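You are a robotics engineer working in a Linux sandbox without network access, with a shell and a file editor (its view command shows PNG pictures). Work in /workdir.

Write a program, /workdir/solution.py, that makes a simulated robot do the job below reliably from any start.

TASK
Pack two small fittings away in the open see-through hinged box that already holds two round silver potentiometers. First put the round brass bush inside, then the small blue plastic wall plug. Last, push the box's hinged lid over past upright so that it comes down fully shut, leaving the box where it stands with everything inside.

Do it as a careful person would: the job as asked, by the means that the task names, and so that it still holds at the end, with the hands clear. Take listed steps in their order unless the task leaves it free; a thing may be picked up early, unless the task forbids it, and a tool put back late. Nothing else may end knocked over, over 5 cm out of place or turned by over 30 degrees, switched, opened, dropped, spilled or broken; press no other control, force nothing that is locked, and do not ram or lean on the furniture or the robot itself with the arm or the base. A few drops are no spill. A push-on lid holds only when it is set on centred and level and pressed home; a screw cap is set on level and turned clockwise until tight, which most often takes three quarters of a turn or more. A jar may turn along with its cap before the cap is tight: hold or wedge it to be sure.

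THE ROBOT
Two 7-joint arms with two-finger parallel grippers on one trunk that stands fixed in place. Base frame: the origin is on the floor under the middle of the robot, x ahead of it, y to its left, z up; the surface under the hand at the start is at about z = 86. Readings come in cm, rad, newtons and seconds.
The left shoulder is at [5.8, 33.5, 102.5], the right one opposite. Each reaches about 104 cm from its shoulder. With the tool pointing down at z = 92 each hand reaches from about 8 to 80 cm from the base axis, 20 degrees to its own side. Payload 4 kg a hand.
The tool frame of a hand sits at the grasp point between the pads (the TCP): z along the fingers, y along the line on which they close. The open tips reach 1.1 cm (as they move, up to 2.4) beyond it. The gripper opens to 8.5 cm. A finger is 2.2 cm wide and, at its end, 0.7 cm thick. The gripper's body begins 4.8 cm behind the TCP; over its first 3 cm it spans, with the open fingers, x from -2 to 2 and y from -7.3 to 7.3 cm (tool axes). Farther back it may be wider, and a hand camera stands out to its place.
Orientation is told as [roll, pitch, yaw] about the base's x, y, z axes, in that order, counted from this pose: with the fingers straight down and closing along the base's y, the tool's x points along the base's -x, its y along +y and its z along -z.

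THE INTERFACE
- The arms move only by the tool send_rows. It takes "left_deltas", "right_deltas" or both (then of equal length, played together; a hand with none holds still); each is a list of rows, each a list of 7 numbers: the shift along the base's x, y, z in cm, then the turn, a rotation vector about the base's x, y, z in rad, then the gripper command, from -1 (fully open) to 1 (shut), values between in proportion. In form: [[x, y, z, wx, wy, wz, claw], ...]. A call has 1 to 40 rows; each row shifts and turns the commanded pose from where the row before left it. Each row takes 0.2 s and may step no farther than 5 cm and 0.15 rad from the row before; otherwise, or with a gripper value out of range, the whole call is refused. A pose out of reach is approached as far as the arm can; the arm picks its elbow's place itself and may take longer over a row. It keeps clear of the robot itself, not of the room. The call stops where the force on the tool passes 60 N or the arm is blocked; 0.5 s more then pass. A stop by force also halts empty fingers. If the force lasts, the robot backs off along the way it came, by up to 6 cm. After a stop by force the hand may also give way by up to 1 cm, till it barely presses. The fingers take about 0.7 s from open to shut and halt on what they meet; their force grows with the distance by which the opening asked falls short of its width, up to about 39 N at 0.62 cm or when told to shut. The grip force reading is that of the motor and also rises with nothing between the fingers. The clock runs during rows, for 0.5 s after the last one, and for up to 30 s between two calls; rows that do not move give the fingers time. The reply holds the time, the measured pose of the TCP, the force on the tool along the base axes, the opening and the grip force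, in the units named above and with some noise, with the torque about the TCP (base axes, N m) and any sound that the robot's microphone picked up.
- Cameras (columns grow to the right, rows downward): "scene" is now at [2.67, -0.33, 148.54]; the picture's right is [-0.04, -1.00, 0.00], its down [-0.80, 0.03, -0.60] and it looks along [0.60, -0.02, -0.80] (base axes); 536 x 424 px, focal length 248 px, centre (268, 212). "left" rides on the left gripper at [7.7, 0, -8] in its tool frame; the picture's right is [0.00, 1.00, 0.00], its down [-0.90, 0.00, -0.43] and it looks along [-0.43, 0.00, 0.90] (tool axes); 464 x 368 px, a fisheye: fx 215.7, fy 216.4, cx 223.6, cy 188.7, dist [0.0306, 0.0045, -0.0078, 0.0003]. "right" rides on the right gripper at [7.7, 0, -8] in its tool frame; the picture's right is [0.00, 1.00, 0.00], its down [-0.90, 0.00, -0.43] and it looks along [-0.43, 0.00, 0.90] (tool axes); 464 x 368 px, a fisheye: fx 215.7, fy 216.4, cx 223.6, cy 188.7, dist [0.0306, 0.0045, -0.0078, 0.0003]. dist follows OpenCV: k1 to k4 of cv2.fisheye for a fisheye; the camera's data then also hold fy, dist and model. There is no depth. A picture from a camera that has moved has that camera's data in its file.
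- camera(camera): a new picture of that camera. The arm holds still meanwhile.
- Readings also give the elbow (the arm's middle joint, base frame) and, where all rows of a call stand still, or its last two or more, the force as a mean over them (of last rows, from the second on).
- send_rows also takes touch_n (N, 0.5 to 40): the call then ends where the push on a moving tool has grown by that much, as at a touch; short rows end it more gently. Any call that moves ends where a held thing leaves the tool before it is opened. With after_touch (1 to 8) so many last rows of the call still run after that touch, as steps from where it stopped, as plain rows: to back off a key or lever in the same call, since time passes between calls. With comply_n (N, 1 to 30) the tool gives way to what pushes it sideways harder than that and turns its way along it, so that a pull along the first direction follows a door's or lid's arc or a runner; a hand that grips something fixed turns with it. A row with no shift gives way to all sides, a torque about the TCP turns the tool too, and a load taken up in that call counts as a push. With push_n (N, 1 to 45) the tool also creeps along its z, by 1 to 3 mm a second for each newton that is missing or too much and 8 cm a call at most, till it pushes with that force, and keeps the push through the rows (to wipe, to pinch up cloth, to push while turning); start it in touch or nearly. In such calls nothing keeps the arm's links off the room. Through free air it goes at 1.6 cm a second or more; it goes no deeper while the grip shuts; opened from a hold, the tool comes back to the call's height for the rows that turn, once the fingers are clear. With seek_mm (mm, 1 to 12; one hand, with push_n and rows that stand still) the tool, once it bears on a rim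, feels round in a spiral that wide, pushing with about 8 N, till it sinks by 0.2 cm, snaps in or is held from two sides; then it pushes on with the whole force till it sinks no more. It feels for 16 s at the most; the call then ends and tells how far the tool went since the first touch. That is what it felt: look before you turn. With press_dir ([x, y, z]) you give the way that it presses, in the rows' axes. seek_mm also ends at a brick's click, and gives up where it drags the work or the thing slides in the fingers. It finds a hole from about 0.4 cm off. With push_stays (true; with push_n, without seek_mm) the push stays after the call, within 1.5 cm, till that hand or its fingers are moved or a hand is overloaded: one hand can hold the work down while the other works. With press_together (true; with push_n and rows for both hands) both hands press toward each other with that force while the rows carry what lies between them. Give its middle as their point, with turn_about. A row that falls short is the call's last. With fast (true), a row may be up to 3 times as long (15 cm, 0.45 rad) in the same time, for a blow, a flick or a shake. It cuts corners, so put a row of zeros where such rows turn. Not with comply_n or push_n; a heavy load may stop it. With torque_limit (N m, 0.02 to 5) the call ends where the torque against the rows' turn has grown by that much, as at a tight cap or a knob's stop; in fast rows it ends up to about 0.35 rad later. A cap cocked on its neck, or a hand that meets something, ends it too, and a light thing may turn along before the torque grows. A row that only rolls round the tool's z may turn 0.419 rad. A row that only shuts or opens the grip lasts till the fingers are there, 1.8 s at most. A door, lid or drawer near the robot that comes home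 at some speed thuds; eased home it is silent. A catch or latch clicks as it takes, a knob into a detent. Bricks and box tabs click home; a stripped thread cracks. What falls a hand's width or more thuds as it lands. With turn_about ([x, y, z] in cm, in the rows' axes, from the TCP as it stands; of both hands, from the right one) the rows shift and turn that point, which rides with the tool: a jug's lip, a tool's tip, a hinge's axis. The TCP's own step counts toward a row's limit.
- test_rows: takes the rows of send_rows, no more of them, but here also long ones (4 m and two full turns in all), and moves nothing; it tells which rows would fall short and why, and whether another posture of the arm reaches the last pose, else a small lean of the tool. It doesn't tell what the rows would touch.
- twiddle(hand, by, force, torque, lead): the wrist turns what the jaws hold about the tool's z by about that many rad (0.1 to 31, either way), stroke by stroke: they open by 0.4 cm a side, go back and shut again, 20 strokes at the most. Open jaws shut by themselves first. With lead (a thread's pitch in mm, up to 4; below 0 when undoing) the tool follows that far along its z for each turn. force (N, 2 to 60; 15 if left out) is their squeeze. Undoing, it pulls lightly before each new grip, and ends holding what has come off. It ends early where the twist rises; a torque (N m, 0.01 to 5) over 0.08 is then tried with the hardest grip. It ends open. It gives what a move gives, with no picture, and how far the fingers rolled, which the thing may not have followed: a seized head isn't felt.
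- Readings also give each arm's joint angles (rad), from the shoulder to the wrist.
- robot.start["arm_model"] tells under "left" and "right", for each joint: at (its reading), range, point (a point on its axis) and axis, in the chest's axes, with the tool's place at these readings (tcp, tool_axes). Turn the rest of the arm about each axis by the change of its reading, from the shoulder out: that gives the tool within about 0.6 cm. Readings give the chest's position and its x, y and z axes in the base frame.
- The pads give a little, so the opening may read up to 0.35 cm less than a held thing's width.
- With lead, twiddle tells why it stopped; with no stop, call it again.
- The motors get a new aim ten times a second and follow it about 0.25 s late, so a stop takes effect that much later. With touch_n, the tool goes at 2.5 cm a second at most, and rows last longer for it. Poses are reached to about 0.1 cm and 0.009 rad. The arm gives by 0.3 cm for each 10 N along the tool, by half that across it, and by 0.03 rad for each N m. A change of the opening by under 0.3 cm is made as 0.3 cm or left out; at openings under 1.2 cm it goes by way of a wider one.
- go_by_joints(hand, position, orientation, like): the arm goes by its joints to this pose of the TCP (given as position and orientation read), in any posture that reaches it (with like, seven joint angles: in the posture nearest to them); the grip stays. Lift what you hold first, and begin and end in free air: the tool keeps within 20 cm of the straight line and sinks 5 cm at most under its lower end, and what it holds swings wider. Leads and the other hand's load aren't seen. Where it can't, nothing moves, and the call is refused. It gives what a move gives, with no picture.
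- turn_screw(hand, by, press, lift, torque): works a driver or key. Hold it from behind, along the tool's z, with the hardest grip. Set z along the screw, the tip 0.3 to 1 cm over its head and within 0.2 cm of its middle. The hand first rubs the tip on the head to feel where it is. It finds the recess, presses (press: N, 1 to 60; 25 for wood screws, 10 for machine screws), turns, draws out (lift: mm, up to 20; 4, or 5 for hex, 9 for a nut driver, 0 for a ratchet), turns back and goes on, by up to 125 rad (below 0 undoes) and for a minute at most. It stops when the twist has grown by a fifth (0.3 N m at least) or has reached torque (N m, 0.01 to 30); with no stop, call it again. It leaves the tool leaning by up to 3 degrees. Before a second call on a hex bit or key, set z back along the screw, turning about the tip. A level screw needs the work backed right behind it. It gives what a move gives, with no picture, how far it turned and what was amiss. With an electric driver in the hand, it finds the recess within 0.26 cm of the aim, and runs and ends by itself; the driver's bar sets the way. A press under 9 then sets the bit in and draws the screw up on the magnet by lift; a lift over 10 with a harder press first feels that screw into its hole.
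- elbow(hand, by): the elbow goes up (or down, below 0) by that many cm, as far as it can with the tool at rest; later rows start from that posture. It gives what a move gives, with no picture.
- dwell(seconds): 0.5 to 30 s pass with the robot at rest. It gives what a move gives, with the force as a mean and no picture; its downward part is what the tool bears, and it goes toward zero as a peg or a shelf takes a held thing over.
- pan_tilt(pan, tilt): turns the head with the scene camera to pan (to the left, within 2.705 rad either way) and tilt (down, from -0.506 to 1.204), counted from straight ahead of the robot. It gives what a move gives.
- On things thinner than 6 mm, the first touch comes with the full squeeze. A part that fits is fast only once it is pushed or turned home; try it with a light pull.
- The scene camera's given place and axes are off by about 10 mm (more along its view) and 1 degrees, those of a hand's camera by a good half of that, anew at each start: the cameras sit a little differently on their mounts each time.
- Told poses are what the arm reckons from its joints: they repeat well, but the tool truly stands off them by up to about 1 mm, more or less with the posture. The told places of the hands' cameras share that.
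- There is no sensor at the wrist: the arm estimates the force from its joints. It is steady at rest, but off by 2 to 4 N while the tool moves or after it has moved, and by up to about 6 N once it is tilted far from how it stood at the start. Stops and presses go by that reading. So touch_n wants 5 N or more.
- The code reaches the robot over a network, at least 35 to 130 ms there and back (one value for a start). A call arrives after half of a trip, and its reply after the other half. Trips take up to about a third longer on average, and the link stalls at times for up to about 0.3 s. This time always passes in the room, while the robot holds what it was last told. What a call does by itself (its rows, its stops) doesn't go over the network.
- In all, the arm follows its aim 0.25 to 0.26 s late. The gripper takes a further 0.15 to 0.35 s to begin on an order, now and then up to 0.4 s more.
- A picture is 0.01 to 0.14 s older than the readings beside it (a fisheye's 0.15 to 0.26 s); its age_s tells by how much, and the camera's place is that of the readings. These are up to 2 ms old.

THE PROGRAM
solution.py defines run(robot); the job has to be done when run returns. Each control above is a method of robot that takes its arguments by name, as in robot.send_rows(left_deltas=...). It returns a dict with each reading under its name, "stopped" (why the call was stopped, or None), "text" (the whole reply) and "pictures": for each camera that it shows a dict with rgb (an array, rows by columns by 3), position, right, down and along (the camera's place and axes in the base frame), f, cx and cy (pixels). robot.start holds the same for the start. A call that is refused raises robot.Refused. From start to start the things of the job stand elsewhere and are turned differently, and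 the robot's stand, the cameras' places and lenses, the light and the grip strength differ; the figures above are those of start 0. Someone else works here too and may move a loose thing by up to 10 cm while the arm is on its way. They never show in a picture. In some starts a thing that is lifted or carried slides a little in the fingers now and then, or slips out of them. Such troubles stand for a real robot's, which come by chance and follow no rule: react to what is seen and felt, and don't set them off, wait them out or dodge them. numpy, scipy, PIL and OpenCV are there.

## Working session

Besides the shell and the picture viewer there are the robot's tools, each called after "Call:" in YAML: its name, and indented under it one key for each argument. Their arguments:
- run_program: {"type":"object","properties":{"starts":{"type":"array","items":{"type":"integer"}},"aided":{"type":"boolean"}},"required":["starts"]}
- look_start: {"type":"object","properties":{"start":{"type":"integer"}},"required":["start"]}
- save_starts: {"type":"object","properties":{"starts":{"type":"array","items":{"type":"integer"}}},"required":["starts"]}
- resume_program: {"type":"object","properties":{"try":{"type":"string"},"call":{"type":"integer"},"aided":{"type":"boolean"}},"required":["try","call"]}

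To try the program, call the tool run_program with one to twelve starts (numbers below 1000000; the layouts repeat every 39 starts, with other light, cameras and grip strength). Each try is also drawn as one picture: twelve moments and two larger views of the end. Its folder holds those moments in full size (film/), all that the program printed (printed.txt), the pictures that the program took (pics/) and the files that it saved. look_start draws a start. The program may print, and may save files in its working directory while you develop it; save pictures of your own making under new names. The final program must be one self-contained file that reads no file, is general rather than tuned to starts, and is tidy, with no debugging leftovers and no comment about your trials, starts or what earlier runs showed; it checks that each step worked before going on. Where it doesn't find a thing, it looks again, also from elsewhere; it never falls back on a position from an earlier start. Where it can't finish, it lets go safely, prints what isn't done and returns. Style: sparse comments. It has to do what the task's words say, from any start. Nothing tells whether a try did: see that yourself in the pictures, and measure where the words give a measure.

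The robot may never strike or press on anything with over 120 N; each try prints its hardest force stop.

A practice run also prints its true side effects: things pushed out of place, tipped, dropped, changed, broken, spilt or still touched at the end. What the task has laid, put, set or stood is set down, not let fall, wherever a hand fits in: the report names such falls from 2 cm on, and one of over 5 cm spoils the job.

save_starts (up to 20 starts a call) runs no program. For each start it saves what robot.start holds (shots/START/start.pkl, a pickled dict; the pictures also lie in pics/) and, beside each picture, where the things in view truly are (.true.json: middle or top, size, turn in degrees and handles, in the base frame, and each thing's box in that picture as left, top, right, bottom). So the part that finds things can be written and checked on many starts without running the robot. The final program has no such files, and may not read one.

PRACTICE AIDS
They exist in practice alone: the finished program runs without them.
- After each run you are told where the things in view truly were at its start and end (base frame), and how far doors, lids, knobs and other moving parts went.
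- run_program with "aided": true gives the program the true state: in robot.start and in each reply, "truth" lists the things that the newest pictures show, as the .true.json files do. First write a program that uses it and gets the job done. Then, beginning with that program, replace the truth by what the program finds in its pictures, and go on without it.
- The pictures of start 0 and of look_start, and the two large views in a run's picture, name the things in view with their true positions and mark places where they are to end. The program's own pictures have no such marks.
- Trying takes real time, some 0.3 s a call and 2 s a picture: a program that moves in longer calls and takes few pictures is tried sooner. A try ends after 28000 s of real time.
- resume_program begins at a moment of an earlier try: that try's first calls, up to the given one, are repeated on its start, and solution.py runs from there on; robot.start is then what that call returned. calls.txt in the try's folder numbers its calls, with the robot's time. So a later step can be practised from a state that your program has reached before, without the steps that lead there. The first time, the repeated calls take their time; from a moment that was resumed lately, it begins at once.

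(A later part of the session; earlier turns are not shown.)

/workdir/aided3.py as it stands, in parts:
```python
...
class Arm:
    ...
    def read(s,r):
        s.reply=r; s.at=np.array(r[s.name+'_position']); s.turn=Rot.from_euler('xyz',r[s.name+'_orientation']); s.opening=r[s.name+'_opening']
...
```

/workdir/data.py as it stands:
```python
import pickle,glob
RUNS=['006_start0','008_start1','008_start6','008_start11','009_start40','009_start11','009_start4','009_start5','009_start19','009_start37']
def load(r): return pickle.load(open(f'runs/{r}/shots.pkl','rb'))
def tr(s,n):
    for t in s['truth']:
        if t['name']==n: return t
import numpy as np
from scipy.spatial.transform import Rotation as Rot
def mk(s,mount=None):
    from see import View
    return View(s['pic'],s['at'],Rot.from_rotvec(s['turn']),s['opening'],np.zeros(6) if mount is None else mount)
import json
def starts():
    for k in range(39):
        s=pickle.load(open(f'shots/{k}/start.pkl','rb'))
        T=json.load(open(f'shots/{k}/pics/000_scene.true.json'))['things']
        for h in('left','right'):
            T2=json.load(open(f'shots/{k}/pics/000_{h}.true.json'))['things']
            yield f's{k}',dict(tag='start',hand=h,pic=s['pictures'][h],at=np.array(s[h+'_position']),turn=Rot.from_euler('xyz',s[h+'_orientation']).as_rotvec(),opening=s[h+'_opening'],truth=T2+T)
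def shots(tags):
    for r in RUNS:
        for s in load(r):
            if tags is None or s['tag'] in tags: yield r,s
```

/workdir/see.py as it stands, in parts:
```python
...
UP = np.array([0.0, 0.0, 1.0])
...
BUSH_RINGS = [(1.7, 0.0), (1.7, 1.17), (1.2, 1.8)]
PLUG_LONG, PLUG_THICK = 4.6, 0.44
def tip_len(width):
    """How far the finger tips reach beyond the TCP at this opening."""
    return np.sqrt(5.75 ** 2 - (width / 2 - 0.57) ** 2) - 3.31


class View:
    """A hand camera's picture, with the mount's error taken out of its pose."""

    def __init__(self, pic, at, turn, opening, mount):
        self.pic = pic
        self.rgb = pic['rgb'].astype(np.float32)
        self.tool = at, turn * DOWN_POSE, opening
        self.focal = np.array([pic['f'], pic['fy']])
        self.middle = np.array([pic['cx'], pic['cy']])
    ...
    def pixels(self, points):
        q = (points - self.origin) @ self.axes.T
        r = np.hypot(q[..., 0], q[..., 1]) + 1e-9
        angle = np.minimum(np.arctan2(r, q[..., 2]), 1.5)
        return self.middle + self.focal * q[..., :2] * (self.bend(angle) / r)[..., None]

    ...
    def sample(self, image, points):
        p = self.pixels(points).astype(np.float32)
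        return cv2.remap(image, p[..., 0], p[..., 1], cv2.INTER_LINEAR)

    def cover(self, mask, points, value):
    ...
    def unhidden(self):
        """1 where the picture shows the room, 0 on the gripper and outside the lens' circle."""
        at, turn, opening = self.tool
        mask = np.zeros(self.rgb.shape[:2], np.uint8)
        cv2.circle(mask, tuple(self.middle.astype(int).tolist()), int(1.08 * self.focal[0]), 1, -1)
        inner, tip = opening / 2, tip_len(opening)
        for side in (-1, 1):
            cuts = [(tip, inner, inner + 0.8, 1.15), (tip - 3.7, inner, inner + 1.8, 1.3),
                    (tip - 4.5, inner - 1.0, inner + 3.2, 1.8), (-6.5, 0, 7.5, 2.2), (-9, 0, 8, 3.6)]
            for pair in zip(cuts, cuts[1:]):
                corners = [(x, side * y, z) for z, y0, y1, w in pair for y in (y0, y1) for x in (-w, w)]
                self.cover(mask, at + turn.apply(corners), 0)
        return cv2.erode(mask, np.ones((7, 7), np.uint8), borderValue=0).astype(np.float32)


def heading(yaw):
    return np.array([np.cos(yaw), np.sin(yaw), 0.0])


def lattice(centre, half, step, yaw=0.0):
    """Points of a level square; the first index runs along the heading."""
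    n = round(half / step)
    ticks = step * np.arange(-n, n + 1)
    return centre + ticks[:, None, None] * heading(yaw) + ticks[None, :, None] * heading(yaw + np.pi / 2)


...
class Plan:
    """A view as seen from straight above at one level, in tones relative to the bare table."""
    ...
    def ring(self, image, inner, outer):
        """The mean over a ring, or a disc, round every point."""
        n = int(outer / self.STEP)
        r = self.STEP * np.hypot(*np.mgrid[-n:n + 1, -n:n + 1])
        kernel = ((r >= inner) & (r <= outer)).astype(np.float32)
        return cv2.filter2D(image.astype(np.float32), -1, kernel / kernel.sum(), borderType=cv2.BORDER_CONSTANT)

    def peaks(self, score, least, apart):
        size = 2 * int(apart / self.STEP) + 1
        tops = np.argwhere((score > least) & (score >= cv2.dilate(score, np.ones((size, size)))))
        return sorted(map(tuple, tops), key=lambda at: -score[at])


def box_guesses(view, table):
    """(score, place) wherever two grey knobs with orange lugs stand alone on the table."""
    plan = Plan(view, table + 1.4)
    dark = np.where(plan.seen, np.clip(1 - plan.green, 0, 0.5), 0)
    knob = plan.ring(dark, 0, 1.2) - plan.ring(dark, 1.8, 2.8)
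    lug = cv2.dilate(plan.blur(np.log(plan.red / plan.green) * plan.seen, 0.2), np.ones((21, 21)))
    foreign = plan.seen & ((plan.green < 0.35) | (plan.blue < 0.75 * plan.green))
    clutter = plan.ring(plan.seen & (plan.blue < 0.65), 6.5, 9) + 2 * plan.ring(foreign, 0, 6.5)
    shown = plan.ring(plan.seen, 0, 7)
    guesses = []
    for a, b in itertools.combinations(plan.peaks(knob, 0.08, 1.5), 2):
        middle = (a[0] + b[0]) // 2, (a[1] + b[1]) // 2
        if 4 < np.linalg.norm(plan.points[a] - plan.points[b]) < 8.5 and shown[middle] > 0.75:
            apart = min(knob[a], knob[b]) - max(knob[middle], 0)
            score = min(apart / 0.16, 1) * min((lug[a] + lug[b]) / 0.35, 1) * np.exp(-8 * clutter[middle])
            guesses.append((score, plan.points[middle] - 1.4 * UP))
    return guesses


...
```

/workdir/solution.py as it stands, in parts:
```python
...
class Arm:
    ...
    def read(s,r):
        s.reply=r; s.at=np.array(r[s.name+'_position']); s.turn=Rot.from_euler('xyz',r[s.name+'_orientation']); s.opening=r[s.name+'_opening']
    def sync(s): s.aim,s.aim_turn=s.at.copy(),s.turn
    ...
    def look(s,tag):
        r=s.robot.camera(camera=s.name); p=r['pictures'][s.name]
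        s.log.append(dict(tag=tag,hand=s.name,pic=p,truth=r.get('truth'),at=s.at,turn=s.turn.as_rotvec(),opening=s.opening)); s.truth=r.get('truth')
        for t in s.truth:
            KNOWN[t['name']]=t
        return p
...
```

```bash
cd /workdir && cat >> see.py <<'E'


def bush_sightings(view, table):
    """(score, foot) of each round brass thing, taken to stand on the table."""
    plan = Plan(view, table + 0.9)
    brass = np.clip((0.82 - plan.blue / plan.green) / 0.15, 0, 1) * (plan.blue < 0.6) * (plan.red < 1.6 * plan.green)
    brass *= plan.seen
    score = (plan.ring(brass, 0, 1.6) - 2 * plan.ring(brass, 2.5, 3.3)) * np.minimum(plan.ring(plan.bare, 2.5, 5) / 0.5, 1)
    return [fit_bush(view, plan.points[at] - 0.9 * UP) for at in plan.peaks(score, 0.35, 3)[:3]]


def fit_bush(view, foot):
    """Slides the bush's outline onto the picture's edges."""
    circle = np.array([heading(a) for a in np.linspace(0, 2 * np.pi, 48, endpoint=False)])
    shape = np.concatenate([r * circle + h * UP for r, h in BUSH_RINGS])
    blue = view.tone[..., 2].copy()
    for reach, step in ((0.8, 0.1), (0.1, 0.02)):
        hull = cv2.convexHull(view.pixels(foot + shape).astype(np.float32), returnPoints=False)[:, 0]
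        edge = foot + shape[hull]
        out = view.pixels(edge) - view.pixels(edge).mean(0)
        out *= (1 + step * 5) / np.linalg.norm(out, axis=1)[:, None]
        shifts = lattice(np.zeros(3), reach, step).reshape(-1, 1, 3)
        at = view.pixels(edge + shifts)
        outside, inside, clear = (lookup(*a) for a in ((blue, at + out), (blue, at - out), (view.clear, at)))
        score = (np.tanh(2.5 * (outside - inside) / (np.median(outside) + 0.3)) * clear).mean(1)
        foot = foot + shifts[score.argmax(), 0]
    return score.max(), foot


def plug_sightings(view, table):
    """(score, middle, heading) of each short blue rod, taken to lie on the table."""
    plan = Plan(view, table + PLUG_THICK / 2)
    blueness = np.where(plan.seen, np.clip((plan.blue - plan.red) / (plan.blue + plan.red), 0, 0.25), 0).astype(np.float32)
    x, y = plan.STEP * np.mgrid[-30:31, -30:31]
    angles, ridges = np.arange(0, np.pi, np.pi / 18), []
    for a in angles:
        along, across = np.abs(x * np.cos(a) + y * np.sin(a)), np.abs(y * np.cos(a) - x * np.sin(a))
        rod = (along < 2.1) & (across < 0.23)
        flanks = (along < 2.1) & (np.abs(across - 0.9) < 0.3)
        ends = (np.abs(along - 3.7) < 0.6) & (across < 0.3)
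        ridges.append(cv2.filter2D(blueness, -1, rod / rod.sum() - 1.5 * flanks / flanks.sum() - ends / ends.sum()))
    score = np.max(ridges, 0) / 0.25 * np.minimum(plan.ring(plan.bare, 1.5, 5) / 0.5, 1)
    return [(score[at], *fit_plug(view, plan.points[at], angles[np.argmax([r[at] for r in ridges])]))
            for at in plan.peaks(score, 0.2, 3)[:3]]


def fit_plug(view, middle, yaw):
    """Middle, heading and length of the blue streak round a guess."""
    for _ in range(2):
        grid = lattice(middle, 3.4, 0.04, yaw)[:, 65:-65]
        tone = view.sample(view.tone, grid) + 1e-3
        blueness = (tone[..., 2] - tone[..., 0]) * (view.sample(view.clear, grid) > 0.5)
        blueness -= np.median(blueness)
        weight = np.maximum(blueness - 0.4 * np.percentile(blueness.max(1), 70), 0)
        rows = np.flatnonzero(weight.sum(1) > 0.15 * np.percentile(weight.sum(1), 70))
        if len(rows) < 10:
            return middle, yaw, 0.0
        spine = (weight[rows, :, None] * grid[rows]).sum(1) / weight[rows].sum(1)[:, None]
        way = np.linalg.svd(spine - spine.mean(0), full_matrices=False)[2][0]
        middle, yaw = spine.mean(0), np.arctan2(way[1], way[0])
    return middle, yaw, 0.04 * len(rows)
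E
python3 - <<'E'
s=open('/workdir/see.py').read()
s=s.replace("""        p = self.pixels(points).astype(np.float32)
        return cv2.remap(image, p[..., 0], p[..., 1], cv2.INTER_LINEAR)
""","""        return lookup(image, self.pixels(points))
""")
s=s.replace('''class View:''','''def lookup(image, pixels):
    return cv2.remap(image, pixels.astype(np.float32), None, cv2.INTER_LINEAR)


class View:''')
open('/workdir/see.py','w').write(s)
E
cat > c11.py <<'E'
from data import *
from see import *
import time,sys
np.set_printoptions(precision=2,suppress=True,linewidth=200)
M=pickle.load(open('mounts.pkl','rb'))
what=sys.argv[1]; name={'bush':'brass guide bush','plug':'blue wall plug'}[what]
for tag in sys.argv[2:]:
  E=[];B=[];miss=[]
  for r,s in (starts() if tag=='start' else shots([tag])):
    if r in('008_start11','008_start1'): continue
    v=mk(s,M.get((r,s['hand']))); t=tr(s,name)
    if not t: continue
    c=np.array(t['centre']); vis=v.sample(v.clear,(c+[[0,2,0],[0,-2,0],[0,0,0]])[None]).min()>.99 and np.linalg.norm(v.origin-c)<50
    z=t['foot_top_z'][0]
    S=bush_sightings(v,z) if what=='bush' else plug_sightings(v,z)
    good=[g for g in S if np.linalg.norm((g[1]-c)[:2])<2.5]
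    B+=[(round(float(g[0]),2),r,tuple((g[1]-c)[:2].round().tolist()),*np.round(g[3:],1).tolist()) for g in S if np.linalg.norm((g[1]-c)[:2])>=2.5]
    if good:
        g=good[0]; E.append([g[0],*(g[1]-c)[:2]]+([(np.degrees(g[2])-t['yaw']+90)%180-90,g[3]] if what=='plug' else []))
    elif vis: miss.append(r)
  print(tag,len(E),'missed',miss,'bad',sorted(B)[::-1][:4])
  if E: print((np.array(E).T if len(E)<=14 else np.percentile(E,[0,5,50,95,100],axis=0).T))
E
python3 c11.py bush start survey cal0 cal1 bush0 bush1 bush_in lid3 plug_in; python3 c11.py plug start survey cal0 cal1 bush_in plug0 plug1 plug_in lid3
```

```text
start 63 missed [] bad [(0.55, 's6', (14.0, -31.0)), (0.55, 's28', (15.0, -31.0)), (0.55, 's26', (14.0, -32.0)), (0.54, 's24', (13.0, -30.0))]
[[ 0.47  0.65  0.82  0.9   0.9 ]
 [-1.55 -1.3  -0.17  0.59  1.24]
 [-1.35 -1.04  0.02  0.79  1.55]]
survey 12 missed [] bad [(0.41, '006_start0', (33.0, 20.0)), (0.39, '009_start40', (-19.0, 14.0)), (0.36, '009_start40', (-17.0, -19.0)), (0.35, '009_start37', (-18.0, -27.0))]
[[ 0.78  0.85  0.91  0.45  0.87  0.84  0.83  0.9   0.55  0.85  0.75  0.86]
 [ 0.22  0.04  0.23 -0.81  0.5  -0.08 -0.04 -0.03 -0.16 -0.22 -0.08 -0.08]
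 [-0.06 -0.33  0.25 -0.54  0.04 -0.06  0.01  0.14 -0.36 -0.03 -0.05  0.03]]
cal0 12 missed [] bad [(0.43, '006_start0', (16.0, -13.0)), (0.39, '009_start40', (-17.0, -18.0)), (0.38, '009_start37', (17.0, -13.0)), (0.33, '009_start19', (-18.0, -11.0))]
[[ 0.84  0.56  0.87  0.71  0.87  0.84  0.87  0.67  0.85  0.84  0.89  0.68]
 [-0.09 -0.01 -0.05 -0.01  0.3  -0.03 -0.01  0.05 -0.12 -0.06 -0.08 -0.07]
 [-0.08  0.03 -0.14  0.01 -0.07 -0.1   0.02  0.01 -0.04 -0.06  0.02 -0.02]]
cal1 12 missed [] bad [(0.39, '009_start11', (27.0, -30.0)), (0.35, '009_start19', (27.0, -29.0)), (0.34, '009_start5', (27.0, -29.0))]
[[ 0.87  0.64  0.88  0.66  0.88  0.86  0.89  0.57  0.86  0.86  0.9   0.61]
 [-0.09 -0.07 -0.01 -0.01  0.31 -0.01 -0.01  0.04 -0.15 -0.08 -0.09 -0.08]
 [-0.06 -0.05 -0.1   0.03 -0.06 -0.11  0.02  0.13 -0.03 -0.09  0.05  0.07]]
bush0 12 missed [] bad [(0.16, '006_start0', (32.0, 20.0))]
[[ 0.79  0.81  0.64  0.66  0.66  0.79  0.77  0.76  0.8   0.68  0.77  0.84]
 [ 0.05 -0.13 -0.2  -0.11  0.13 -0.05  0.   -0.02  0.03 -0.11 -0.08 -0.07]
 [-0.06 -0.1  -0.18 -0.1  -0.21 -0.06 -0.02 -0.07 -0.01  0.   -0.03  0.05]]
bush1 12 missed [] bad [(0.81, '006_start0', (-4.0, -0.0))]
[[ 0.8   0.84  0.72  0.69  0.79  0.8   0.8   0.81  0.84  0.76  0.8   0.84]
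 [ 0.05 -0.1  -0.18 -0.11  0.16 -0.04 -0.01 -0.03 -0.   -0.01 -0.03 -0.09]
 [-0.06 -0.06 -0.05 -0.01 -0.16 -0.04 -0.02  0.01 -0.   -0.02 -0.07  0.03]]
bush_in 8 missed [] bad [(0.35, '009_start11', (26.0, -14.0)), (0.34, '009_start5', (26.0, -14.0))]
[[ 0.6   0.69  0.67  0.58  0.59  0.6   0.56  0.62]
 [ 0.07 -0.18  0.13 -0.05 -0.   -0.01 -0.05 -0.03]
 [-0.14 -0.08 -0.15 -0.    0.07  0.02 -0.    0.09]]
lid3 8 missed [] bad [(0.32, '009_start5', (26.0, -14.0)), (0.31, '009_start11', (26.0, -14.0))]
[[ 0.49  0.56  0.52  0.44  0.37  0.44  0.45  0.48]
 [ 0.19  0.12  0.16  0.19 -0.06 -0.02  0.06 -0.03]
 [-0.02  0.01 -0.17  0.01  0.04  0.04 -0.15  0.13]]
plug_in 0 missed ['006_start0', '008_start6', '009_start40', '009_start11', '009_start4', '009_start5', '009_start19', '009_start37'] bad [(0.3, '009_start4', (15.0, -14.0)), (0.3, '008_start6', (16.0, -16.0)), (0.3, '006_start0', (26.0, -13.0)), (0.3, '006_start0', (15.0, -13.0))]
start 57 missed ['s8', 's11'] bad [(0.71, 's14', (-14.0, 50.0), 3.9), (0.54, 's0', (-22.0, 64.0), 4.9), (0.53, 's34', (-22.0, 64.0), 5.0), (0.5, 's14', (-15.0, 26.0), 6.2)]
[[ 0.21  0.25  0.37  0.58  0.66]
 [-1.36 -0.86 -0.12  0.92  1.43]
 [-1.55 -1.22  0.16  0.79  1.25]
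 [-5.96 -1.66  1.48  5.47 12.96]
 [ 3.4   3.65  4.12  4.53  5.28]]
survey 10 missed [] bad [(0.48, '006_start0', (-14.0, 50.0), 5.0), (0.45, '009_start4', (-22.0, 66.0), 4.4), (0.43, '009_start37', (-22.0, 64.0), 5.2), (0.32, '009_start19', (-14.0, 49.0), 3.8)]
[[ 0.54  0.53  0.22  0.26  0.75  0.57  0.45  0.37  0.34  0.43]
 [ 0.54 -0.07  0.15  0.1   0.04  0.05  0.05 -0.47 -0.   -0.09]
 [-0.55  0.17  0.02  0.08  0.2   0.02 -0.95  1.04 -0.41  0.01]
 [ 3.27  0.76 -0.21 -0.57  0.03  1.14 -6.35 -0.83  1.45 -0.21]
 [ 4.12  3.96  4.2   4.16  4.2   4.28  4.84  4.8   4.32  4.36]]
cal0 12 missed [] bad [(0.69, '006_start0', (-15.0, 46.0), 5.8), (0.5, '009_start19', (-15.0, 43.0), 5.8), (0.45, '008_start6', (-15.0, 43.0), 4.6), (0.43, '009_start4', (-15.0, 43.0), 5.5)]
[[ 0.76  0.7   0.57  0.6   0.52  0.42  0.77  0.85  0.76  0.54  0.64  0.54]
 [ 0.24 -0.04  0.06  0.03 -0.05  0.21  0.15  0.05  0.11  0.18  0.01 -0.06]
 [-0.33  0.   -0.44 -0.13 -0.16 -0.21 -0.07  0.02 -0.05 -0.23 -0.02  0.06]
 [ 1.67  0.28  1.96  0.89 -0.34  1.23  1.57  0.52  0.73  1.43  0.23 -0.08]
 [ 4.36  4.16  4.28  4.4   4.32  4.28  4.28  4.28  4.36  4.4   4.28  4.16]]
cal1 12 missed [] bad [(0.34, '006_start0', (24.0, 10.0), 3.2), (0.24, '009_start5', (36.0, 1.0), 4.4)]
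[[ 0.88  0.7   0.71  0.8   0.85  0.72  0.87  0.91  0.89  0.77  0.77  0.85]
 [ 0.33  0.02  0.04  0.03 -0.04  0.19  0.18  0.08  0.13  0.17  0.01 -0.03]
 [-0.36  0.01 -0.45 -0.11 -0.18 -0.13 -0.08 -0.1  -0.08 -0.13 -0.   -0.03]
 [ 1.21  0.78  0.52  0.08  0.18  1.05  0.35  0.38  0.97  0.66  0.22  0.47]
 [ 4.36  4.16  4.2   4.28  4.28  4.2   4.36  4.4   4.32  4.36  4.36  4.28]]
bush_in 8 missed [] bad [(0.21, '006_start0', (24.0, 11.0), 3.0), (0.2, '009_start5', (38.0, 1.0), 4.3)]
[[ 0.84  0.72  0.77  0.68  0.87  0.89  0.75  0.78]
 [ 0.28 -0.04  0.02  0.09  0.09  0.18  0.16  0.04]
 [-0.32 -0.31 -0.18 -0.06 -0.   -0.18 -0.07 -0.05]
 [ 1.17  1.08 -0.09  0.91  0.52  0.82  1.45  0.63]
 [ 4.36  4.2   4.28  4.2   4.2   4.36  4.28  4.36]]
plug0 8 missed [] bad [(0.27, '006_start0', (36.0, 0.0), 4.1), (0.21, '008_start6', (37.0, -10.0), 4.0), (0.2, '008_start6', (32.0, 3.0), 3.0)]
[[ 0.78  0.9   0.84  0.85  0.89  0.89  0.8   0.72]
 [-0.1  -0.01 -0.01 -0.01  0.02  0.03  0.06 -0.08]
 [ 0.06  0.02 -0.05  0.07  0.01 -0.06  0.06 -0.02]
 [ 0.12 -0.02 -0.5   0.42  0.01  0.44 -0.   -0.01]
 [ 4.28  4.36  4.28  4.52  4.4   4.4   4.48  4.36]]
plug1 8 missed [] bad []
[[ 0.77  0.9   0.92  0.94  0.93  0.92  0.91  0.87]
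 [-0.09  0.01 -0.01 -0.06  0.03  0.08  0.01 -0.04]
 [-0.08 -0.09 -0.26  0.06 -0.09 -0.2   0.11 -0.06]
 [-0.01  0.08 -0.47  0.12  0.17  0.3   0.68 -0.12]
 [ 4.44  4.6   4.48  4.64  4.52  4.56  4.6   4.44]]
plug_in 8 missed [] bad [(0.25, '009_start40', (14.0, 8.0), 3.6), (0.23, '009_start37', (13.0, 8.0), 3.2), (0.21, '008_start6', (-4.0, -3.0), 2.4)]
[[ 0.68  0.49  0.54  0.62  0.83  0.69  0.45  0.56]
 [-0.13 -0.16 -0.01 -0.21  0.02 -0.08 -0.2  -0.17]
 [-0.18 -0.08 -0.62  0.02  0.15  0.02  1.02 -0.19]
 [-3.51 -9.04 -2.77 -4.13 -0.24 -0.14  4.01 -1.8 ]
 [ 5.12  6.2   6.24  6.68  4.52  4.52  6.56  6.32]]
lid3 8 missed [] bad [(0.21, '009_start5', (33.0, -14.0), 4.4), (0.21, '009_start11', (32.0, -15.0), 4.0)]
[[ 0.74  0.58  0.69  0.62  0.75  0.89  0.55  0.65]
 [ 0.39  0.12  0.24  0.11  0.1   0.03  0.09  0.02]
 [ 0.15  0.34 -0.18  0.06  0.02  0.15  0.12  0.22]
 [ 1.45 -1.89 -0.41  0.08 -0.47  0.44 -0.25  0.95]
 [ 4.48  3.52  3.68  4.52  4.4   4.36  4.28  4.28]]
```

```bash
cd /workdir && grep -h -E "^tip|^grip|^lean|^lid tip" runs/009_*/printed.txt runs/008_start6/printed.txt runs/006*/printed.txt | paste -sd' ' | fold -w 220; cat > c12.py <<'E'
from data import *
for r in RUNS:
    last={}
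    for s in load(r):
        for n in('brass guide bush','blue wall plug','clear parts box'):
            t=tr(s,n)
            if not t: continue
            c=np.array(t['centre'])
            if n in last and np.linalg.norm(c-last[n][0])>1.0 and s['tag'] in('cal0','cal1','cal2','bush0','bush1','bush2','plug0','plug1','plug2','bush_lost','plug_lost','lid0','bush_in','plug_in'):
                print(r,s['tag'],n,np.round(c-last[n][0],1),t['yaw'],t['tilt'],'was',last[n][1])
            last[n]=(c,t['yaw'])
E
python3 c12.py; sed -n 1,60p runs/009_start11/calls.txt | cut -c1-150
```

```text
lean 0.0 grip 2.36 lean 0.0 grip 2.36 lean 0.0 grip 2.44 tip 0.41001922511630085 tip [63.96484473 -3.23999901 85.99764059] grip 0.44 lean 0.24000000000000002 lid tip 3.9465517304026765 lean 0.0 grip 2.35 tip 0.4000192646
010561 tip [48.99999753 -3.2878902  86.01806072] grip 0.45 lean 0.1 lid tip 3.899609646558388 lean 0.0 grip 2.37 tip 0.4000048140092787 tip [ 58.9948565  -13.34483907  86.0161105 ] grip 0.44 lean 0.22000000000000003 lid 
tip 3.895353749896297 lean 0.0 grip 2.37 tip 0.40999518596908047 tip [ 58.98514856 -18.26999901  86.08428563] grip 0.44 lean 0.22000000000000003 lid tip 4.017458942672117 lean 0.0 grip 2.36 tip 0.4100192603511772 tip [ 4
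8.99998398 -23.29727054  85.94648886] grip 0.43 lean 0.1 lid tip 3.8800959795072307 lean 0.04 grip 2.35 tip 0.3800999068672297 tip [ 58.90029068 -23.29519136  85.97726965] grip 0.43 lean 0.16000000000000003 lid tip 3.943
122609013325 lean 0.08 grip 2.35 lean 0.08 grip 0.0 lean 0.04 grip 0.0 tip [ 63.96001306 -18.33727167  85.98611171] grip 0.43 lean 0.38 lid tip 3.927912751140449 lean 0.0 tip [64.93142135 18.22540516 87.14517542] tip [56
.05998076  2.90961927 87.56518984] 1.145175415878228 tip [ 53.95030588 -13.30486882  85.95430503] lean 0.1 tip [55.4668812   3.04988183 89.60838101]
006_start0 bush1 brass guide bush [9.  0.3 0. ] -87.0 0 was -90.0
008_start1 plug1 blue wall plug [-0.7 -6.1  0. ] -89.0 0 was -90.0
008_start11 bush1 brass guide bush [6.5 5.8 0. ] -86.0 0 was -90.0
1 7.0 s go_by_joints
2 7.0 s camera
3 10.0 s send_rows
4 10.1 s camera
5 12.4 s send_rows
6 12.5 s camera
7 14.4 s send_rows
8 14.5 s camera
9 18.9 s send_rows
10 18.9 s camera
11 22.5 s send_rows
12 22.5 s camera
13 24.1 s send_rows
14 24.1 s camera
15 25.5 s send_rows
16 25.6 s camera
17 27.5 s send_rows
18 27.6 s camera
19 29.1 s send_rows
20 29.2 s camera
21 31.7 s dwell
22 31.8 s camera
23 33.3 s send_rows
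24 34.8 s send_rows
25 34.8 s camera
26 36.4 s send_rows
27 36.4 s camera
28 37.8 s send_rows
29 37.8 s camera
30 39.2 s send_rows
31 39.2 s camera
32 40.9 s send_rows
33 41.0 s camera
34 43.5 s dwell
35 43.6 s camera
36 45.1 s send_rows
37 46.3 s send_rows
38 46.3 s camera
39 47.9 s send_rows
40 48.0 s camera
41 49.3 s send_rows
42 49.4 s camera
43 51.2 s send_rows
44 51.3 s camera
45 53.0 s send_rows
46 53.1 s camera
47 55.7 s send_rows
48 57.8 s send_rows
49 57.9 s camera
50 59.6 s send_rows
51 59.7 s camera
52 62.1 s send_rows
53 64.2 s send_rows
54 66.9 s send_rows
55 66.9 s camera
56 68.1 s send_rows
57 70.1 s send_rows
58 70.1 s camera
59 71.5 s send_rows
60 71.5 s camera
```

```bash
cd /workdir && cat > c13.py <<'E'
from data import *
from see import *
np.set_printoptions(precision=3,suppress=True,linewidth=200)
M=pickle.load(open('mounts.pkl','rb'))
def tint_step(v,c,yaw):
    u,w=heading(yaw),heading(yaw+np.pi/2)
    r=np.linspace(1.5,6,30)[:,None,None]; t=np.linspace(0.3,2.0,12)[None,:,None]
    base=c+3.1*u+3.7*UP+r*(0.5*u+0.866*UP)
    ins=np.concatenate([base+s*(5.25-t)*w for s in(-1,1)]); out=np.concatenate([base+s*(5.25+t)*w for s in(-1,1)])
    A,B=[np.log(v.sample(v.tone,P)+1e-3).reshape(-1,3) for P in(ins,out)]
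    ok=lambda P:((v.sample(v.clear,P)>.99)&(v.sample(v.rgb,P).max(-1)<248)&(v.sample(v.grey,P)>0.6)).ravel()
    A,B=A[ok(ins)],B[ok(out)]
    if min(len(A),len(B))<50: return np.nan
    X=np.r_[A,B]; lab=np.r_[np.ones(len(A)),np.zeros(len(B))]
    return np.linalg.lstsq(np.c_[lab,X[:,1]-X[:,2],np.ones(len(X))],X[:,1]-X[:,0],rcond=None)[0][0]
for tag in('cal2','plug_in','cal0'):
  o=[]
  for r,s in shots([tag]):
    if r in('008_start11','008_start1'): continue
    v=mk(s,M[r,s['hand']]); c=np.array(tr(s,'clear parts box')['centre']); c[2]=86
    o.append([tint_step(v,c,0),tint_step(v,c,np.pi)])
  print(tag); print(np.array(o).T)
E
python3 c13.py
```

```text
cal2
[[ 0.034    nan    nan    nan  0.015  0.03   0.026  0.023  0.008  0.026  0.026  0.005]
 [ 0.001    nan -0.002 -0.003  0.001  0.007 -0.001 -0.003  0.002  0.001  0.002 -0.003]]
plug_in
[[ 0.031    nan  0.019  0.033  0.022  0.01   0.029  0.007]
 [-0.005 -0.     0.002  0.002 -0.002  0.003  0.001 -0.   ]]
cal0
[[ 0.032  0.028  0.033    nan    nan    nan  0.032  0.021  0.022  0.034  0.028  0.006]
 [ 0.032  0.01   0.026    nan    nan    nan  0.024  0.008  0.012  0.013  0.015 -0.018]]
```

```bash
cd /workdir && python3 - <<'E'
import pickle,numpy as np
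s=pickle.load(open('shots/0/start.pkl','rb'))
m=s['arm_model']
for h in('left','right'):
    print(h,{k:(v if k!='joints' else [(j['at'],j['range']) for j in v]) for k,v in m[h].items()} if isinstance(m[h],dict) else m[h])
import json
P=[]
for k in range(39):
    T=json.load(open(f'shots/{k}/pics/000_scene.true.json'))['things']
    s=pickle.load(open(f'shots/{k}/start.pkl','rb'))
    b=[t for t in T if t['name']=='clear parts box']
    print(k,b[0]['centre'][:2] if b else None,np.round(s['left_position']).astype(int),np.round(s['right_position']).astype(int),'odd:',[h[0] for h in('left','right') if np.abs(np.array(s[h+'_joint angles'])-[-0.2,0.3,-0.6,1.35,0.15,1.55,2.6]).max()>1.3])
E
grep -h -E "^(left|right)" runs/009_*/printed.txt | cut -c1-260 | head -30
```

```text
left {'at': [-0.39724, 0.19862, -0.89553, 1.36432, 0.15481, 1.64934, 2.66599], 'range': [[-3.05433, 3.05433], [-2.19911, 2.19911], [-3.05433, 3.05433], [0.03491, 2.53073], [-3.05433, 3.05433], [-2.04204, 2.04204], [-3.05433, 3.05433]], 'point': [[6.0, 33.0, -12.84], [5.79, 33.5, 0.0], [9.37, 35.69, 20.62], [12.9, 36.74, 41.35], [31.07, 26.66, 43.12], [40.45, 21.81, 43.97], [40.47, 21.77, 27.22]], 'axis': [[0.0, 0.0, -1.0], [-0.3869, 0.9221, 0.0], [0.1819, 0.0763, 0.9804], [0.4638, 0.8725, -0.154], [0.886, -0.4568, 0.0803], [0.4582, 0.8888, -0.0002], [0.0016, -0.0011, -1.0]], 'slides': [False, False, False, False, False, False, False], 'tcp': [40.49, 21.76, 13.02], 'tool_axes': [[-1.0, 0.0003, -0.0016], [0.0003, 1.0, -0.0011], [0.0016, -0.0011, -1.0]]}
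right {'at': [-0.27908, 0.2529, -0.84387, 1.45927, 0.18832, 1.51355, 2.58221], 'range': [[-3.05433, 3.05433], [-2.19911, 2.19911], [-3.05433, 3.05433], [0.03491, 2.53073], [-3.05433, 3.05433], [-2.04204, 2.04204], [-3.05433, 3.05433]], 'point': [[6.0, -33.0, -12.84], [5.85, -33.52, 0.0], [10.74, -35.58, 20.37], [15.47, -36.5, 40.86], [32.78, -24.91, 39.78], [41.73, -19.29, 39.17], [41.72, -19.27, 22.42]], 'axis': [[0.0, 0.0, 1.0], [0.2755, 0.9613, 0.0], [-0.2405, 0.0689, -0.9682], [-0.5123, 0.8382, 0.187], [-0.8461, -0.53, 0.0576], [-0.5309, 0.8475, 0.0001], [0.0003, 0.0001, 1.0]], 'slides': [False, False, False, False, False, False, False], 'tcp': [41.71, -19.27, 8.22], 'tool_axes': [[-1.0, -0.0002, 0.0003], [-0.0002, 1.0, -0.0001], [-0.0003, -0.0001, -1.0]]}
0 [57.0, 3.0] [ 41  22 115] [ 42 -19 111] odd: []
1 [52.0, -7.0] [ 45   8 111] [ 38 -26 116] odd: ['r']
2 [62.0, 8.0] [ 32  20 121] [ 43 -17 113] odd: ['l']
3 [57.0, 8.0] [ 39  25 115] [ 37  -7 115] odd: []
4 [62.0, -2.0] [ 44  14 112] [ 40 -22 117] odd: ['r']
5 [62.0, -7.0] [ 45  11 109] [ 40 -22 117] odd: []
6 [67.0, -2.0] [ 43  15 111] [ 33 -18 122] odd: []
7 [52.0, -2.0] [ 42  18 114] [ 40 -22 111] odd: []
8 [52.0, 8.0] [ 40  23 114] [ 44 -15 111] odd: []
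9 [67.0, -2.0] [ 42  18 114] [ 34 -16 121] odd: []
10 [67.0, -2.0] [ 32  56 118] [ 35 -13 117] odd: ['l']
11 [67.0, 13.0] [ 39  25 118] [ 37  -5 109] odd: ['l']
12 [62.0, 3.0] [ 34  17 120] [ 44 -12 113] odd: []
13 [62.0, 3.0] [ 35  13 118] [ 35 -13 118] odd: []
14 [52.0, 3.0] [ 43  16 114] [ 43 -17 109] odd: []
15 [52.0, 3.0] [ 35  14 118] [ 35 -14 116] odd: []
16 [62.0, -2.0] [ 36  10 117] [ 33 -18 120] odd: []
17 [67.0, 3.0] [ 43  17 115] [ 35 -13 119] odd: []
18 [52.0, -2.0] [ 43  17 109] [ 41 -21 116] odd: []
19 [52.0, 13.0] [ 37  27 119] [ 46  -6 116] odd: []
20 [62.0, 13.0] [ 37  28 119] [ 36  -9 116] odd: []
21 [57.0, -7.0] [ 37   9 119] [ 32 -20 121] odd: ['r']
22 [67.0, 3.0] [ 43  17 115] [ 42 -18 116] odd: []
23 [52.0, -2.0] [ 43  16 113] [ 34 -15 121] odd: []
24 [67.0, 3.0] [ 40  22 112] [ 34 -16 120] odd: []
25 [62.0, 13.0] [ 39  24 114] [ 45  -9 111] odd: []
26 [62.0, 3.0] [ 34  17 120] [ 36 -11 119] odd: []
27 [57.0, 3.0] [ 32  19 121] [ 43 -17 112] odd: []
28 [57.0, -2.0] [ 44  13 112] [ 35 -13 119] odd: []
29 [62.0, 3.0] [ 43  17 112] [ 43 -17 114] odd: []
30 [62.0, 3.0] [ 33  18 118] [ 41 -20 111] odd: []
31 [62.0, -2.0] [ 36  10 114] [ 33 -19 120] odd: []
32 [52.0, 8.0] [ 38  26 117] [ 36 -12 117] odd: []
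33 [57.0, -7.0] [ 45   8 111] [ 39 -25 114] odd: []
34 [52.0, -7.0] [ 36  11 115] [ 33 -18 120] odd: []
35 [57.0, -2.0] [ 34  16 118] [ 43 -16 113] odd: []
36 [62.0, 3.0] [ 34  16 120] [ 44 -14 111] odd: []
37 [62.0, 3.0] [ 30  58 116] [ 44 -13 114] odd: ['l']
38 [57.0, 3.0] [ 35  13 119] [ 35 -14 117] odd: []
left [66.   28.   93.98] -> [66.07 28.01 93.98] [-0.011, 0.001, 0.302] 0.0 28.0 [-0.8, -0.4, -3.5] [1.014, 0.337, 1.363, 2.564] stopped in row 6 (left hand): the held thing left the tool;  29.1 []
left [66.2  27.8  93.95] -> [66.27 27.75 94.02] [0.0, 0.001, 0.302] 0.0 28.2 [-0.3, 0.6, -1.5] [0.997, 0.347, 1.377, 2.555] stopped in row 6 (left hand): the held thing left the tool;  40.9 []
left [66.   13.   89.62] -> [65.96 12.98 90.03] [0.0, 0.004, -0.002] 2.44 34.9 [-0.3, 0.7, 1.2] [0.911, 0.428, 1.368, 2.602] stopped in row 11 (left hand): the force on the tool changed 66.9 []
left [64.   -3.3  87.92] -> [63.96 -3.24 88.42] [-0.002, 0.0, 1.571] 2.04 0.0 [-2.1, 0.2, 3.4] [0.585, 0.194, 1.478, 0.949] stopped in row 14 (left hand): the force on the tool changed 82.0 []
left [66.  13.  91.5] -> [66.06 12.92 92.55] [0.002, -0.241, -0.002] 0.0 25.0 [-0.1, 0.0, 1.9] [1.239, 0.538, 1.037, 2.452] stopped in row 15 (left hand): the force on the tool changed 121.8 ['heard: thud']
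left [51.   13.   89.61] -> [50.97 12.96 90.01] [0.002, 0.004, 0.001] 2.35 20.3 [0.2, 1.2, 0.8] [1.539, 0.784, 1.246, 2.087] stopped in row 11 (left hand): the force on the tool changed 36.5 []
left [49.   -3.3  87.92] -> [49.   -3.3  88.44] [0.0, -0.005, 1.571] 2.05 0.0 [0.5, 0.8, 1.2] [1.283, 0.548, 1.203, 0.49] stopped in row 13 (left hand): the force on the tool changed 52.3 []
left [51.35 13.   91.41] -> [51.43 13.05 92.41] [0.0, -0.096, -0.002] 0.0 10.1 [-0.7, 0.6, 1.2] [1.593, 0.801, 1.187, 2.063] stopped in row 12 (left hand): the force on the tool changed 91.7 []
left [61.    3.   89.61] -> [60.99  2.95 90.01] [0.002, 0.003, 0.004] 2.37 31.7 [1.4, 0.8, 1.6] [0.942, 0.447, 1.358, 2.403] stopped in row 11 (left hand): the force on the tool changed 50.8 []
right [ 59.   -13.3   87.92] -> [ 58.99 -13.34  88.44] [0.002, -0.002, -1.569] 2.0 0.3 [0.6, 0.1, 1.2] [1.293, 0.08, 1.105, 1.162] stopped in row 14 (right hand): the force on the tool change 77.8 []
left [61.05  3.   91.49] -> [61.09  3.   92.49] [-0.002, -0.218, -0.002] 0.0 21.9 [-0.8, 2.2, 2.2] [1.215, 0.55, 1.093, 2.267] stopped in row 13 (left hand): the force on the tool changed 121.7 ['heard: thud']
left [61.   -2.   89.57] -> [60.99 -2.08 89.98] [0.0, 0.0, 0.001] 2.37 33.0 [3.0, 0.3, 2.6] [0.792, 0.377, 1.414, 2.403] stopped in row 10 (left hand): the force on the tool changed 42.7 []
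right [ 59.   -18.3   87.92] -> [ 58.99 -18.27  88.51] [-0.002, 0.0, -1.571] 1.95 0.1 [-0.7, -0.8, 0.8] [1.351, 0.168, 1.086, 1.178] stopped in row 12 (right hand): the force on the tool change 68.7 []
right [60.95 -2.   91.49] -> [60.9  -2.03 92.61] [0.002, -0.222, 0.003] 0.0 22.9 [0.3, 0.4, 2.4] [1.199, 0.545, 1.1, 2.26] stopped in row 13 (right hand): the force on the tool change 108.7 ['heard: thud']
right [51.   -7.   89.61] -> [50.94 -7.   90.02] [-0.004, 0.002, -0.005] 2.36 34.3 [-1.3, -1.2, 2.5] [1.436, 0.759, 1.269, 2.037] stopped in row 11 (right hand): the force on the tool change 36.1 []
right [ 49.   -23.3   87.92] -> [ 49.   -23.29  88.37] [0.0, -0.003, -1.573] 2.01 0.0 [-0.1, 0.0, 3.5] [1.754, 0.468, 0.955, 0.92] stopped in row 11 (right hand): the force on the tool change 51.0 []
right [51.45 -7.   91.41] -> [51.51 -7.   92.39] [0.004, -0.098, 0.002] 0.0 25.2 [-1.1, -0.9, 2.2] [1.492, 0.787, 1.211, 2.007] stopped in row 14 (right hand): the force on the tool change 90.4 ['heard: thud']
right [60.9  -7.   89.67] -> [60.94 -6.99 90.05] [0.0, -0.044, -0.004] 2.35 41.5 [-0.5, -0.8, 3.5] [1.11, 0.614, 1.285, 2.327] stopped in row 10 (right hand): the force on the tool change 36.5 []
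right [ 59.   -23.3   87.92] -> [ 58.91 -23.3   88.4 ] [-0.004, 0.002, -1.567] 2.03 0.0 [-1.0, -2.5, 2.7] [1.395, 0.297, 1.082, 1.169] stopped in row 12 (right hand): the force on the tool change 51.7 []
right [62.31 -7.   93.  ] -> [62.3  -7.05 92.99] [0.265, 0.005, -1.569] 0.0 34.4 [-0.6, -1.7, 2.0] [1.314, 0.426, 0.967, 0.815] stopped in row 2 (right hand): the held thing left the tool; 63.5 []
right [61.   -7.   91.45] -> [61.02 -7.01 92.5 ] [0.003, -0.158, -0.002] 0.0 31.7 [-0.8, -2.6, 1.9] [1.225, 0.627, 1.169, 2.279] stopped in row 14 (right hand): the force on the tool change 88.4 []
```

```bash
cd /workdir && cat > main.py <<'E'
"""Packs the brass bush, then the blue wall plug, into the clear hinged box and shuts its lid.

Lengths are in cm and angles in rad. The box's own frame has u toward the hinge, v along it
and h above the table.
"""
import itertools

import cv2
import numpy as np
from scipy.optimize import least_squares
from scipy.spatial.transform import Rotation as Rot

UP = np.array([0.0, 0.0, 1.0])
TABLE_ABOUT = 86.0

BOX_HALF, WALL, RIM, FLOOR = (3.1, 5.25), 0.3, 3.6, 0.4
HINGE, LID_LONG, LID_OPEN, LID_TOP = 3.7, 6.6, np.radians(120), 3.93
BUSH_RINGS = [(1.7, 0.0), (1.7, 1.17), (1.2, 1.8)]  # radius and height: flange, then barrel
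PLUG_THICK = 0.44

FINGERS_DOWN = Rot.from_rotvec([0, np.pi, 0])
CAMERA = np.array([7.7, 0.0, -8.0])
WIDE, FINGER_HALF = 8.5, 1.1
TIP_TO_WRIST, WRIST_REACH = 33.35, 71.7
EASY_JOINTS = [-0.2, 0.3, -0.6, 1.35, 0.15, 1.55, 2.6]
SAFE_HEIGHT = 12.0
# Camera places (x, y to the hand's own side, z) for searching the bench; the hands rest at the first.
LOOKOUTS = [(35, 25, 118), (40, 6, 113), (30, 42, 118), (24, 10, 116), (48, 24, 120)]
ATTEMPTS = 8


class Trouble(Exception):
    pass


# ---------------------------------------------------------------- geometry

def heading(yaw):
    return np.array([np.cos(yaw), np.sin(yaw), 0.0])


def flat_gap(a, b):
    return np.linalg.norm((a - b)[:2])


def lattice(centre, half, step, yaw=0.0):
    """Points of a level square; the first index runs along the heading."""
    n = round(half / step)
    ticks = step * np.arange(-n, n + 1)
    return centre + ticks[:, None, None] * heading(yaw) + ticks[None, :, None] * heading(yaw + np.pi / 2)


def posture(yaw, lean=0.0, toward=0.0):
    """The tool turned by yaw, then leant so that the fingers point a little along the heading toward."""
    return Rot.from_rotvec(lean * heading(toward - np.pi / 2)) * Rot.from_rotvec(yaw * UP)


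def tip_len(width):
    """How far the finger tips reach beyond the TCP at this opening."""
    return np.sqrt(5.75 ** 2 - (width / 2 - 0.57) ** 2) - 3.31


def hand_sections(width):
    """Rows of z, inner y, outer y and half x that bound either half of the gripper, in the tool frame."""
    inner, tip = width / 2, tip_len(width)
    return np.array([(-9, 0, 8, 3.6), (-6.5, 0, 7.4, 2.2), (tip - 4.5, inner - 1, inner + 3.2, 1.8),
                     (tip - 3.7, inner, inner + 1.8, 1.2), (tip, inner, inner + 0.7, FINGER_HALF)])


def hand_cloud(tip, turn, width):
    """Points that fill the gripper and its camera."""
    sections = hand_sections(width)
    points = [CAMERA + offset for offset in itertools.product((-4, -2, 0, 2), (-2.2, 0, 2.2), (-3, -1, 1))]
    for z in np.linspace(-9, tip_len(width), 24):
        inner, outer, half = (np.interp(z, sections[:, 0], sections[:, k]) for k in (1, 2, 3))
        points += [(x, side * y, z) for x in np.linspace(-half, half, 4)
                   for y in np.linspace(inner, outer, 5) for side in (-1, 1)]
    return tip + (turn * FINGERS_DOWN).apply(np.array(points) - tip_len(width) * UP)


class Box:
    def __init__(self, foot, yaw):
        self.foot, self.yaw = foot, yaw
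        self.axes = np.array([heading(yaw), heading(yaw + np.pi / 2), UP])

    def point(self, u, v, h):
        return self.foot + np.array([u, v, h]) @ self.axes

    def local(self, points):
        return (points - self.foot) @ self.axes.T

    def on_lid(self, radius, angle):
        return self.point(BOX_HALF[0] - radius * np.cos(angle), 0, HINGE + radius * np.sin(angle))

    def surrounds(self, point):
        return (np.abs(self.local(point)[:2]) + WALL / 2 < BOX_HALF).all()

    def distance(self, points):
        """From the nearest of these points to the box or its open lid."""
        u, v, h = self.local(points).T
        beside = np.abs(v) - BOX_HALF[1]
        on_lid = ((BOX_HALF[0] - u) + 1j * (h - HINGE)) * np.exp(-1j * LID_OPEN)
        body = [np.abs(u) - BOX_HALF[0], beside, h - RIM]
        lid = [np.abs(on_lid.real - LID_LONG / 2) - LID_LONG / 2, beside, np.abs(on_lid.imag) - WALL]
        return np.linalg.norm(np.maximum([body, lid], 0), axis=1).min()

    def clearance(self, tip, turn, width):
        """The room left when the hand comes straight down to this pose."""
        cloud = hand_cloud(tip, turn, width)
        return self.distance(np.concatenate([cloud + h * UP for h in range(10)]))


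# ---------------------------------------------------------------- pictures

def lookup(image, pixels):
    return cv2.remap(image, pixels.astype(np.float32), None, cv2.INTER_LINEAR)


class View:
    """A hand camera's fisheye picture, in tones relative to the table's colour."""

    def __init__(self, pic, tcp, turn, opening, mount):
        self.pic = pic
        self.focal = np.array([pic['f'], pic['fy']])
        self.middle = np.array([pic['cx'], pic['cy']])
        self.set_mount(mount)
        self.clear = self.unhidden(tcp, turn * FINGERS_DOWN, opening)
        rgb = pic['rgb'].astype(np.float32) + 4
        level = rgb.mean(2)
        bright = (self.clear > 0) & (level >= 0.6 * np.percentile(level[self.clear > 0], 90))
        self.tone = rgb / np.median(rgb[bright], axis=0)
        self.grey, self.blue = self.tone.mean(2), self.tone[..., 2].copy()

    def set_mount(self, mount):
        told = np.array([self.pic[axis] for axis in ('right', 'down', 'along')])
        self.origin = self.pic['position'] + mount[:3] @ told
        self.axes = Rot.from_rotvec(mount[3:]).as_matrix().T @ told

    def bend(self, angle):
        return angle * np.polyval([*self.pic['dist'][::-1], 1.0], angle ** 2)

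    def pixels(self, points):
        q = (points - self.origin) @ self.axes.T
        r = np.hypot(q[..., 0], q[..., 1]) + 1e-9
        angle = np.minimum(np.arctan2(r, q[..., 2]), 1.5)
        return self.middle + self.focal * q[..., :2] * (self.bend(angle) / r)[..., None]

    def on_level(self, pixels, z):
        p = (pixels - self.middle) / self.focal
        angle = r = np.linalg.norm(p, axis=1, keepdims=True) + 1e-9
        for _ in range(5):
            angle = angle + r - self.bend(angle)
        rays = np.hstack([p * np.sin(angle) / r, np.cos(angle)]) @ self.axes
        return self.origin + rays * (z - self.origin[2]) / rays[:, 2:]

    def sample(self, image, points):
        return lookup(image, self.pixels(points))

    def shows(self, points):
        return self.sample(self.clear, points) > 0.99

    def unhidden(self, tcp, tool, opening):
        """1 where the picture shows the room, 0 on the gripper and outside the lens' circle."""
        mask = np.zeros(self.pic['rgb'].shape[:2], np.uint8)
        cv2.circle(mask, tuple(map(int, self.middle)), int(1.08 * self.focal[0]), 1, -1)
        sections = hand_sections(opening)
        for side, k in itertools.product((-1, 1), range(len(sections) - 1)):
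            corners = [(x, side * y, z) for z, inner, outer, half in sections[k:k + 2]
                       for y in (inner, outer) for x in (-half, half)]
            outline = np.round(self.pixels(tcp + tool.apply(corners))).astype(np.int32)
            cv2.fillConvexPoly(mask, cv2.convexHull(outline), 0)
        return cv2.erode(mask, np.ones((7, 7), np.uint8), borderValue=0).astype(np.float32)


class Plan:
    """A view redrawn from straight above at one level, with the table's shading evened out."""
    STEP = 0.15

    def __init__(self, view, z):
        ahead = view.axes[2, :2] * (view.origin[2] - z)
        self.points = lattice(np.array([*(view.origin[:2] + ahead), z]), 36, self.STEP)
        self.seen = view.shows(self.points)
        tone = view.sample(view.tone, self.points) + 1e-3
        self.bare = self.seen & (tone[..., 1] > 0.55) & (np.abs(np.log(tone[..., 0] / tone[..., 2])) < 0.35)
        shade = (self.blur(tone * self.bare[..., None], 3) + 0.02) / (self.blur(self.bare, 3) + 0.02)[..., None]
        self.red, self.green, self.blue = np.moveaxis(tone / shade, 2, 0)

    def blur(self, image, sigma):
        return cv2.GaussianBlur(image.astype(np.float32), (0, 0), sigma / self.STEP)

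    def ring(self, image, inner, outer):
        """The mean over a ring, or a disc, round every point."""
        n = int(outer / self.STEP)
        r = self.STEP * np.hypot(*np.mgrid[-n:n + 1, -n:n + 1])
        kernel = ((r >= inner) & (r <= outer)).astype(np.float32)
        return cv2.filter2D(image.astype(np.float32), -1, kernel / kernel.sum(), borderType=cv2.BORDER_CONSTANT)

    def peaks(self, score, least, apart):
        size = 2 * int(apart / self.STEP) + 1
        tops = np.argwhere((score > least) & (score >= cv2.dilate(score, np.ones((size, size)))))
        return sorted(map(tuple, tops), key=lambda at: -score[at])


def table_matches(first, second, centre, reach):
    """Pairs of pixels at which two views show the same bit of the table's grain."""
    step, half = 0.1, 18
    grid = lattice(centre, 22, step)
    grains, usable = [], []
    for view in (first, second):
        blue = view.sample(view.blue, grid)
        grains.append(cv2.GaussianBlur(blue, (0, 0), 1) / (cv2.GaussianBlur(blue, (0, 0), 10) + 0.03))
        good = view.shows(grid) & (view.sample(view.grey, grid) > 0.5)
        usable.append(cv2.blur(good.astype(np.float32), (2 * half + 1, 2 * half + 1)) > 0.995)
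    pairs, edge = [], half + reach
    for i, j in itertools.product(range(edge, len(grid) - edge, 20), repeat=2):
        if not (usable[0][i, j] and usable[1][i, j]):
            continue
        fit = cv2.matchTemplate(grains[1][i - edge:i + edge + 1, j - edge:j + edge + 1],
                                grains[0][i - half:i + half + 1, j - half:j + half + 1], cv2.TM_CCOEFF_NORMED)
        m, n = np.unravel_index(fit.argmax(), fit.shape)
        if fit[m, n] > 0.7 and 0 < min(m, n) and max(m, n) < 2 * reach:
            fine = [0.5 * (a - c) / min(a - 2 * b + c, -1e-9) for a, b, c in (fit[m - 1:m + 2, n], fit[m, n - 1:n + 2])]
            shift = step * np.array([m - reach + fine[0], n - reach + fine[1], 0])
            pairs.append([first.pixels(grid[i, j]), second.pixels(grid[i, j] + shift)])
    return np.array(pairs).reshape(-1, 2, 2)


def fit_mount(views, centre):
    """The camera's offset on its mount that makes these views agree on the table's grain, or None."""
    def misfit(offset):
        for view in views:
            view.set_mount(offset)
        gaps = [(a.on_level(p[:, 0], centre[2]) - b.on_level(p[:, 1], centre[2]))[:, :2] for a, b, p in links]
        return np.concatenate([np.concatenate(gaps).ravel() / 0.04, offset[:3] / 0.5, offset[3:] / 0.01])

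    mount = np.zeros(6)
    for reach in (20, 4):
        links = [(a, b, table_matches(a, b, centre, reach)) for a, b in itertools.combinations(views, 2)]
        mount = least_squares(misfit, mount, loss='soft_l1', x_scale=[1, 1, 1, 0.02, 0.02, 0.02]).x
        spread = np.median(np.abs(misfit(mount)))
    return mount if spread < 2 and min(len(p) for _, _, p in links) >= 10 else None


def box_sightings(view, table):
    """(score, place) wherever two grey knobs with orange lugs stand alone on the table."""
    plan = Plan(view, table + 1.4)
    dark = np.where(plan.seen, np.clip(1 - plan.green, 0, 0.5), 0)
    knob = plan.ring(dark, 0, 1.2) - plan.ring(dark, 1.8, 2.8)
    lug = cv2.dilate(plan.blur(np.log(plan.red / plan.green) * plan.seen, 0.2), np.ones((21, 21)))
    foreign = plan.seen & ((plan.green < 0.35) | (plan.blue < 0.75 * plan.green))
    clutter = plan.ring(plan.seen & (plan.blue < 0.65), 6.5, 9) + 2 * plan.ring(foreign, 0, 6.5)
    shown = plan.ring(plan.seen, 0, 7)
    found = []
    for a, b in itertools.combinations(plan.peaks(knob, 0.08, 1.5), 2):
        middle = (a[0] + b[0]) // 2, (a[1] + b[1]) // 2
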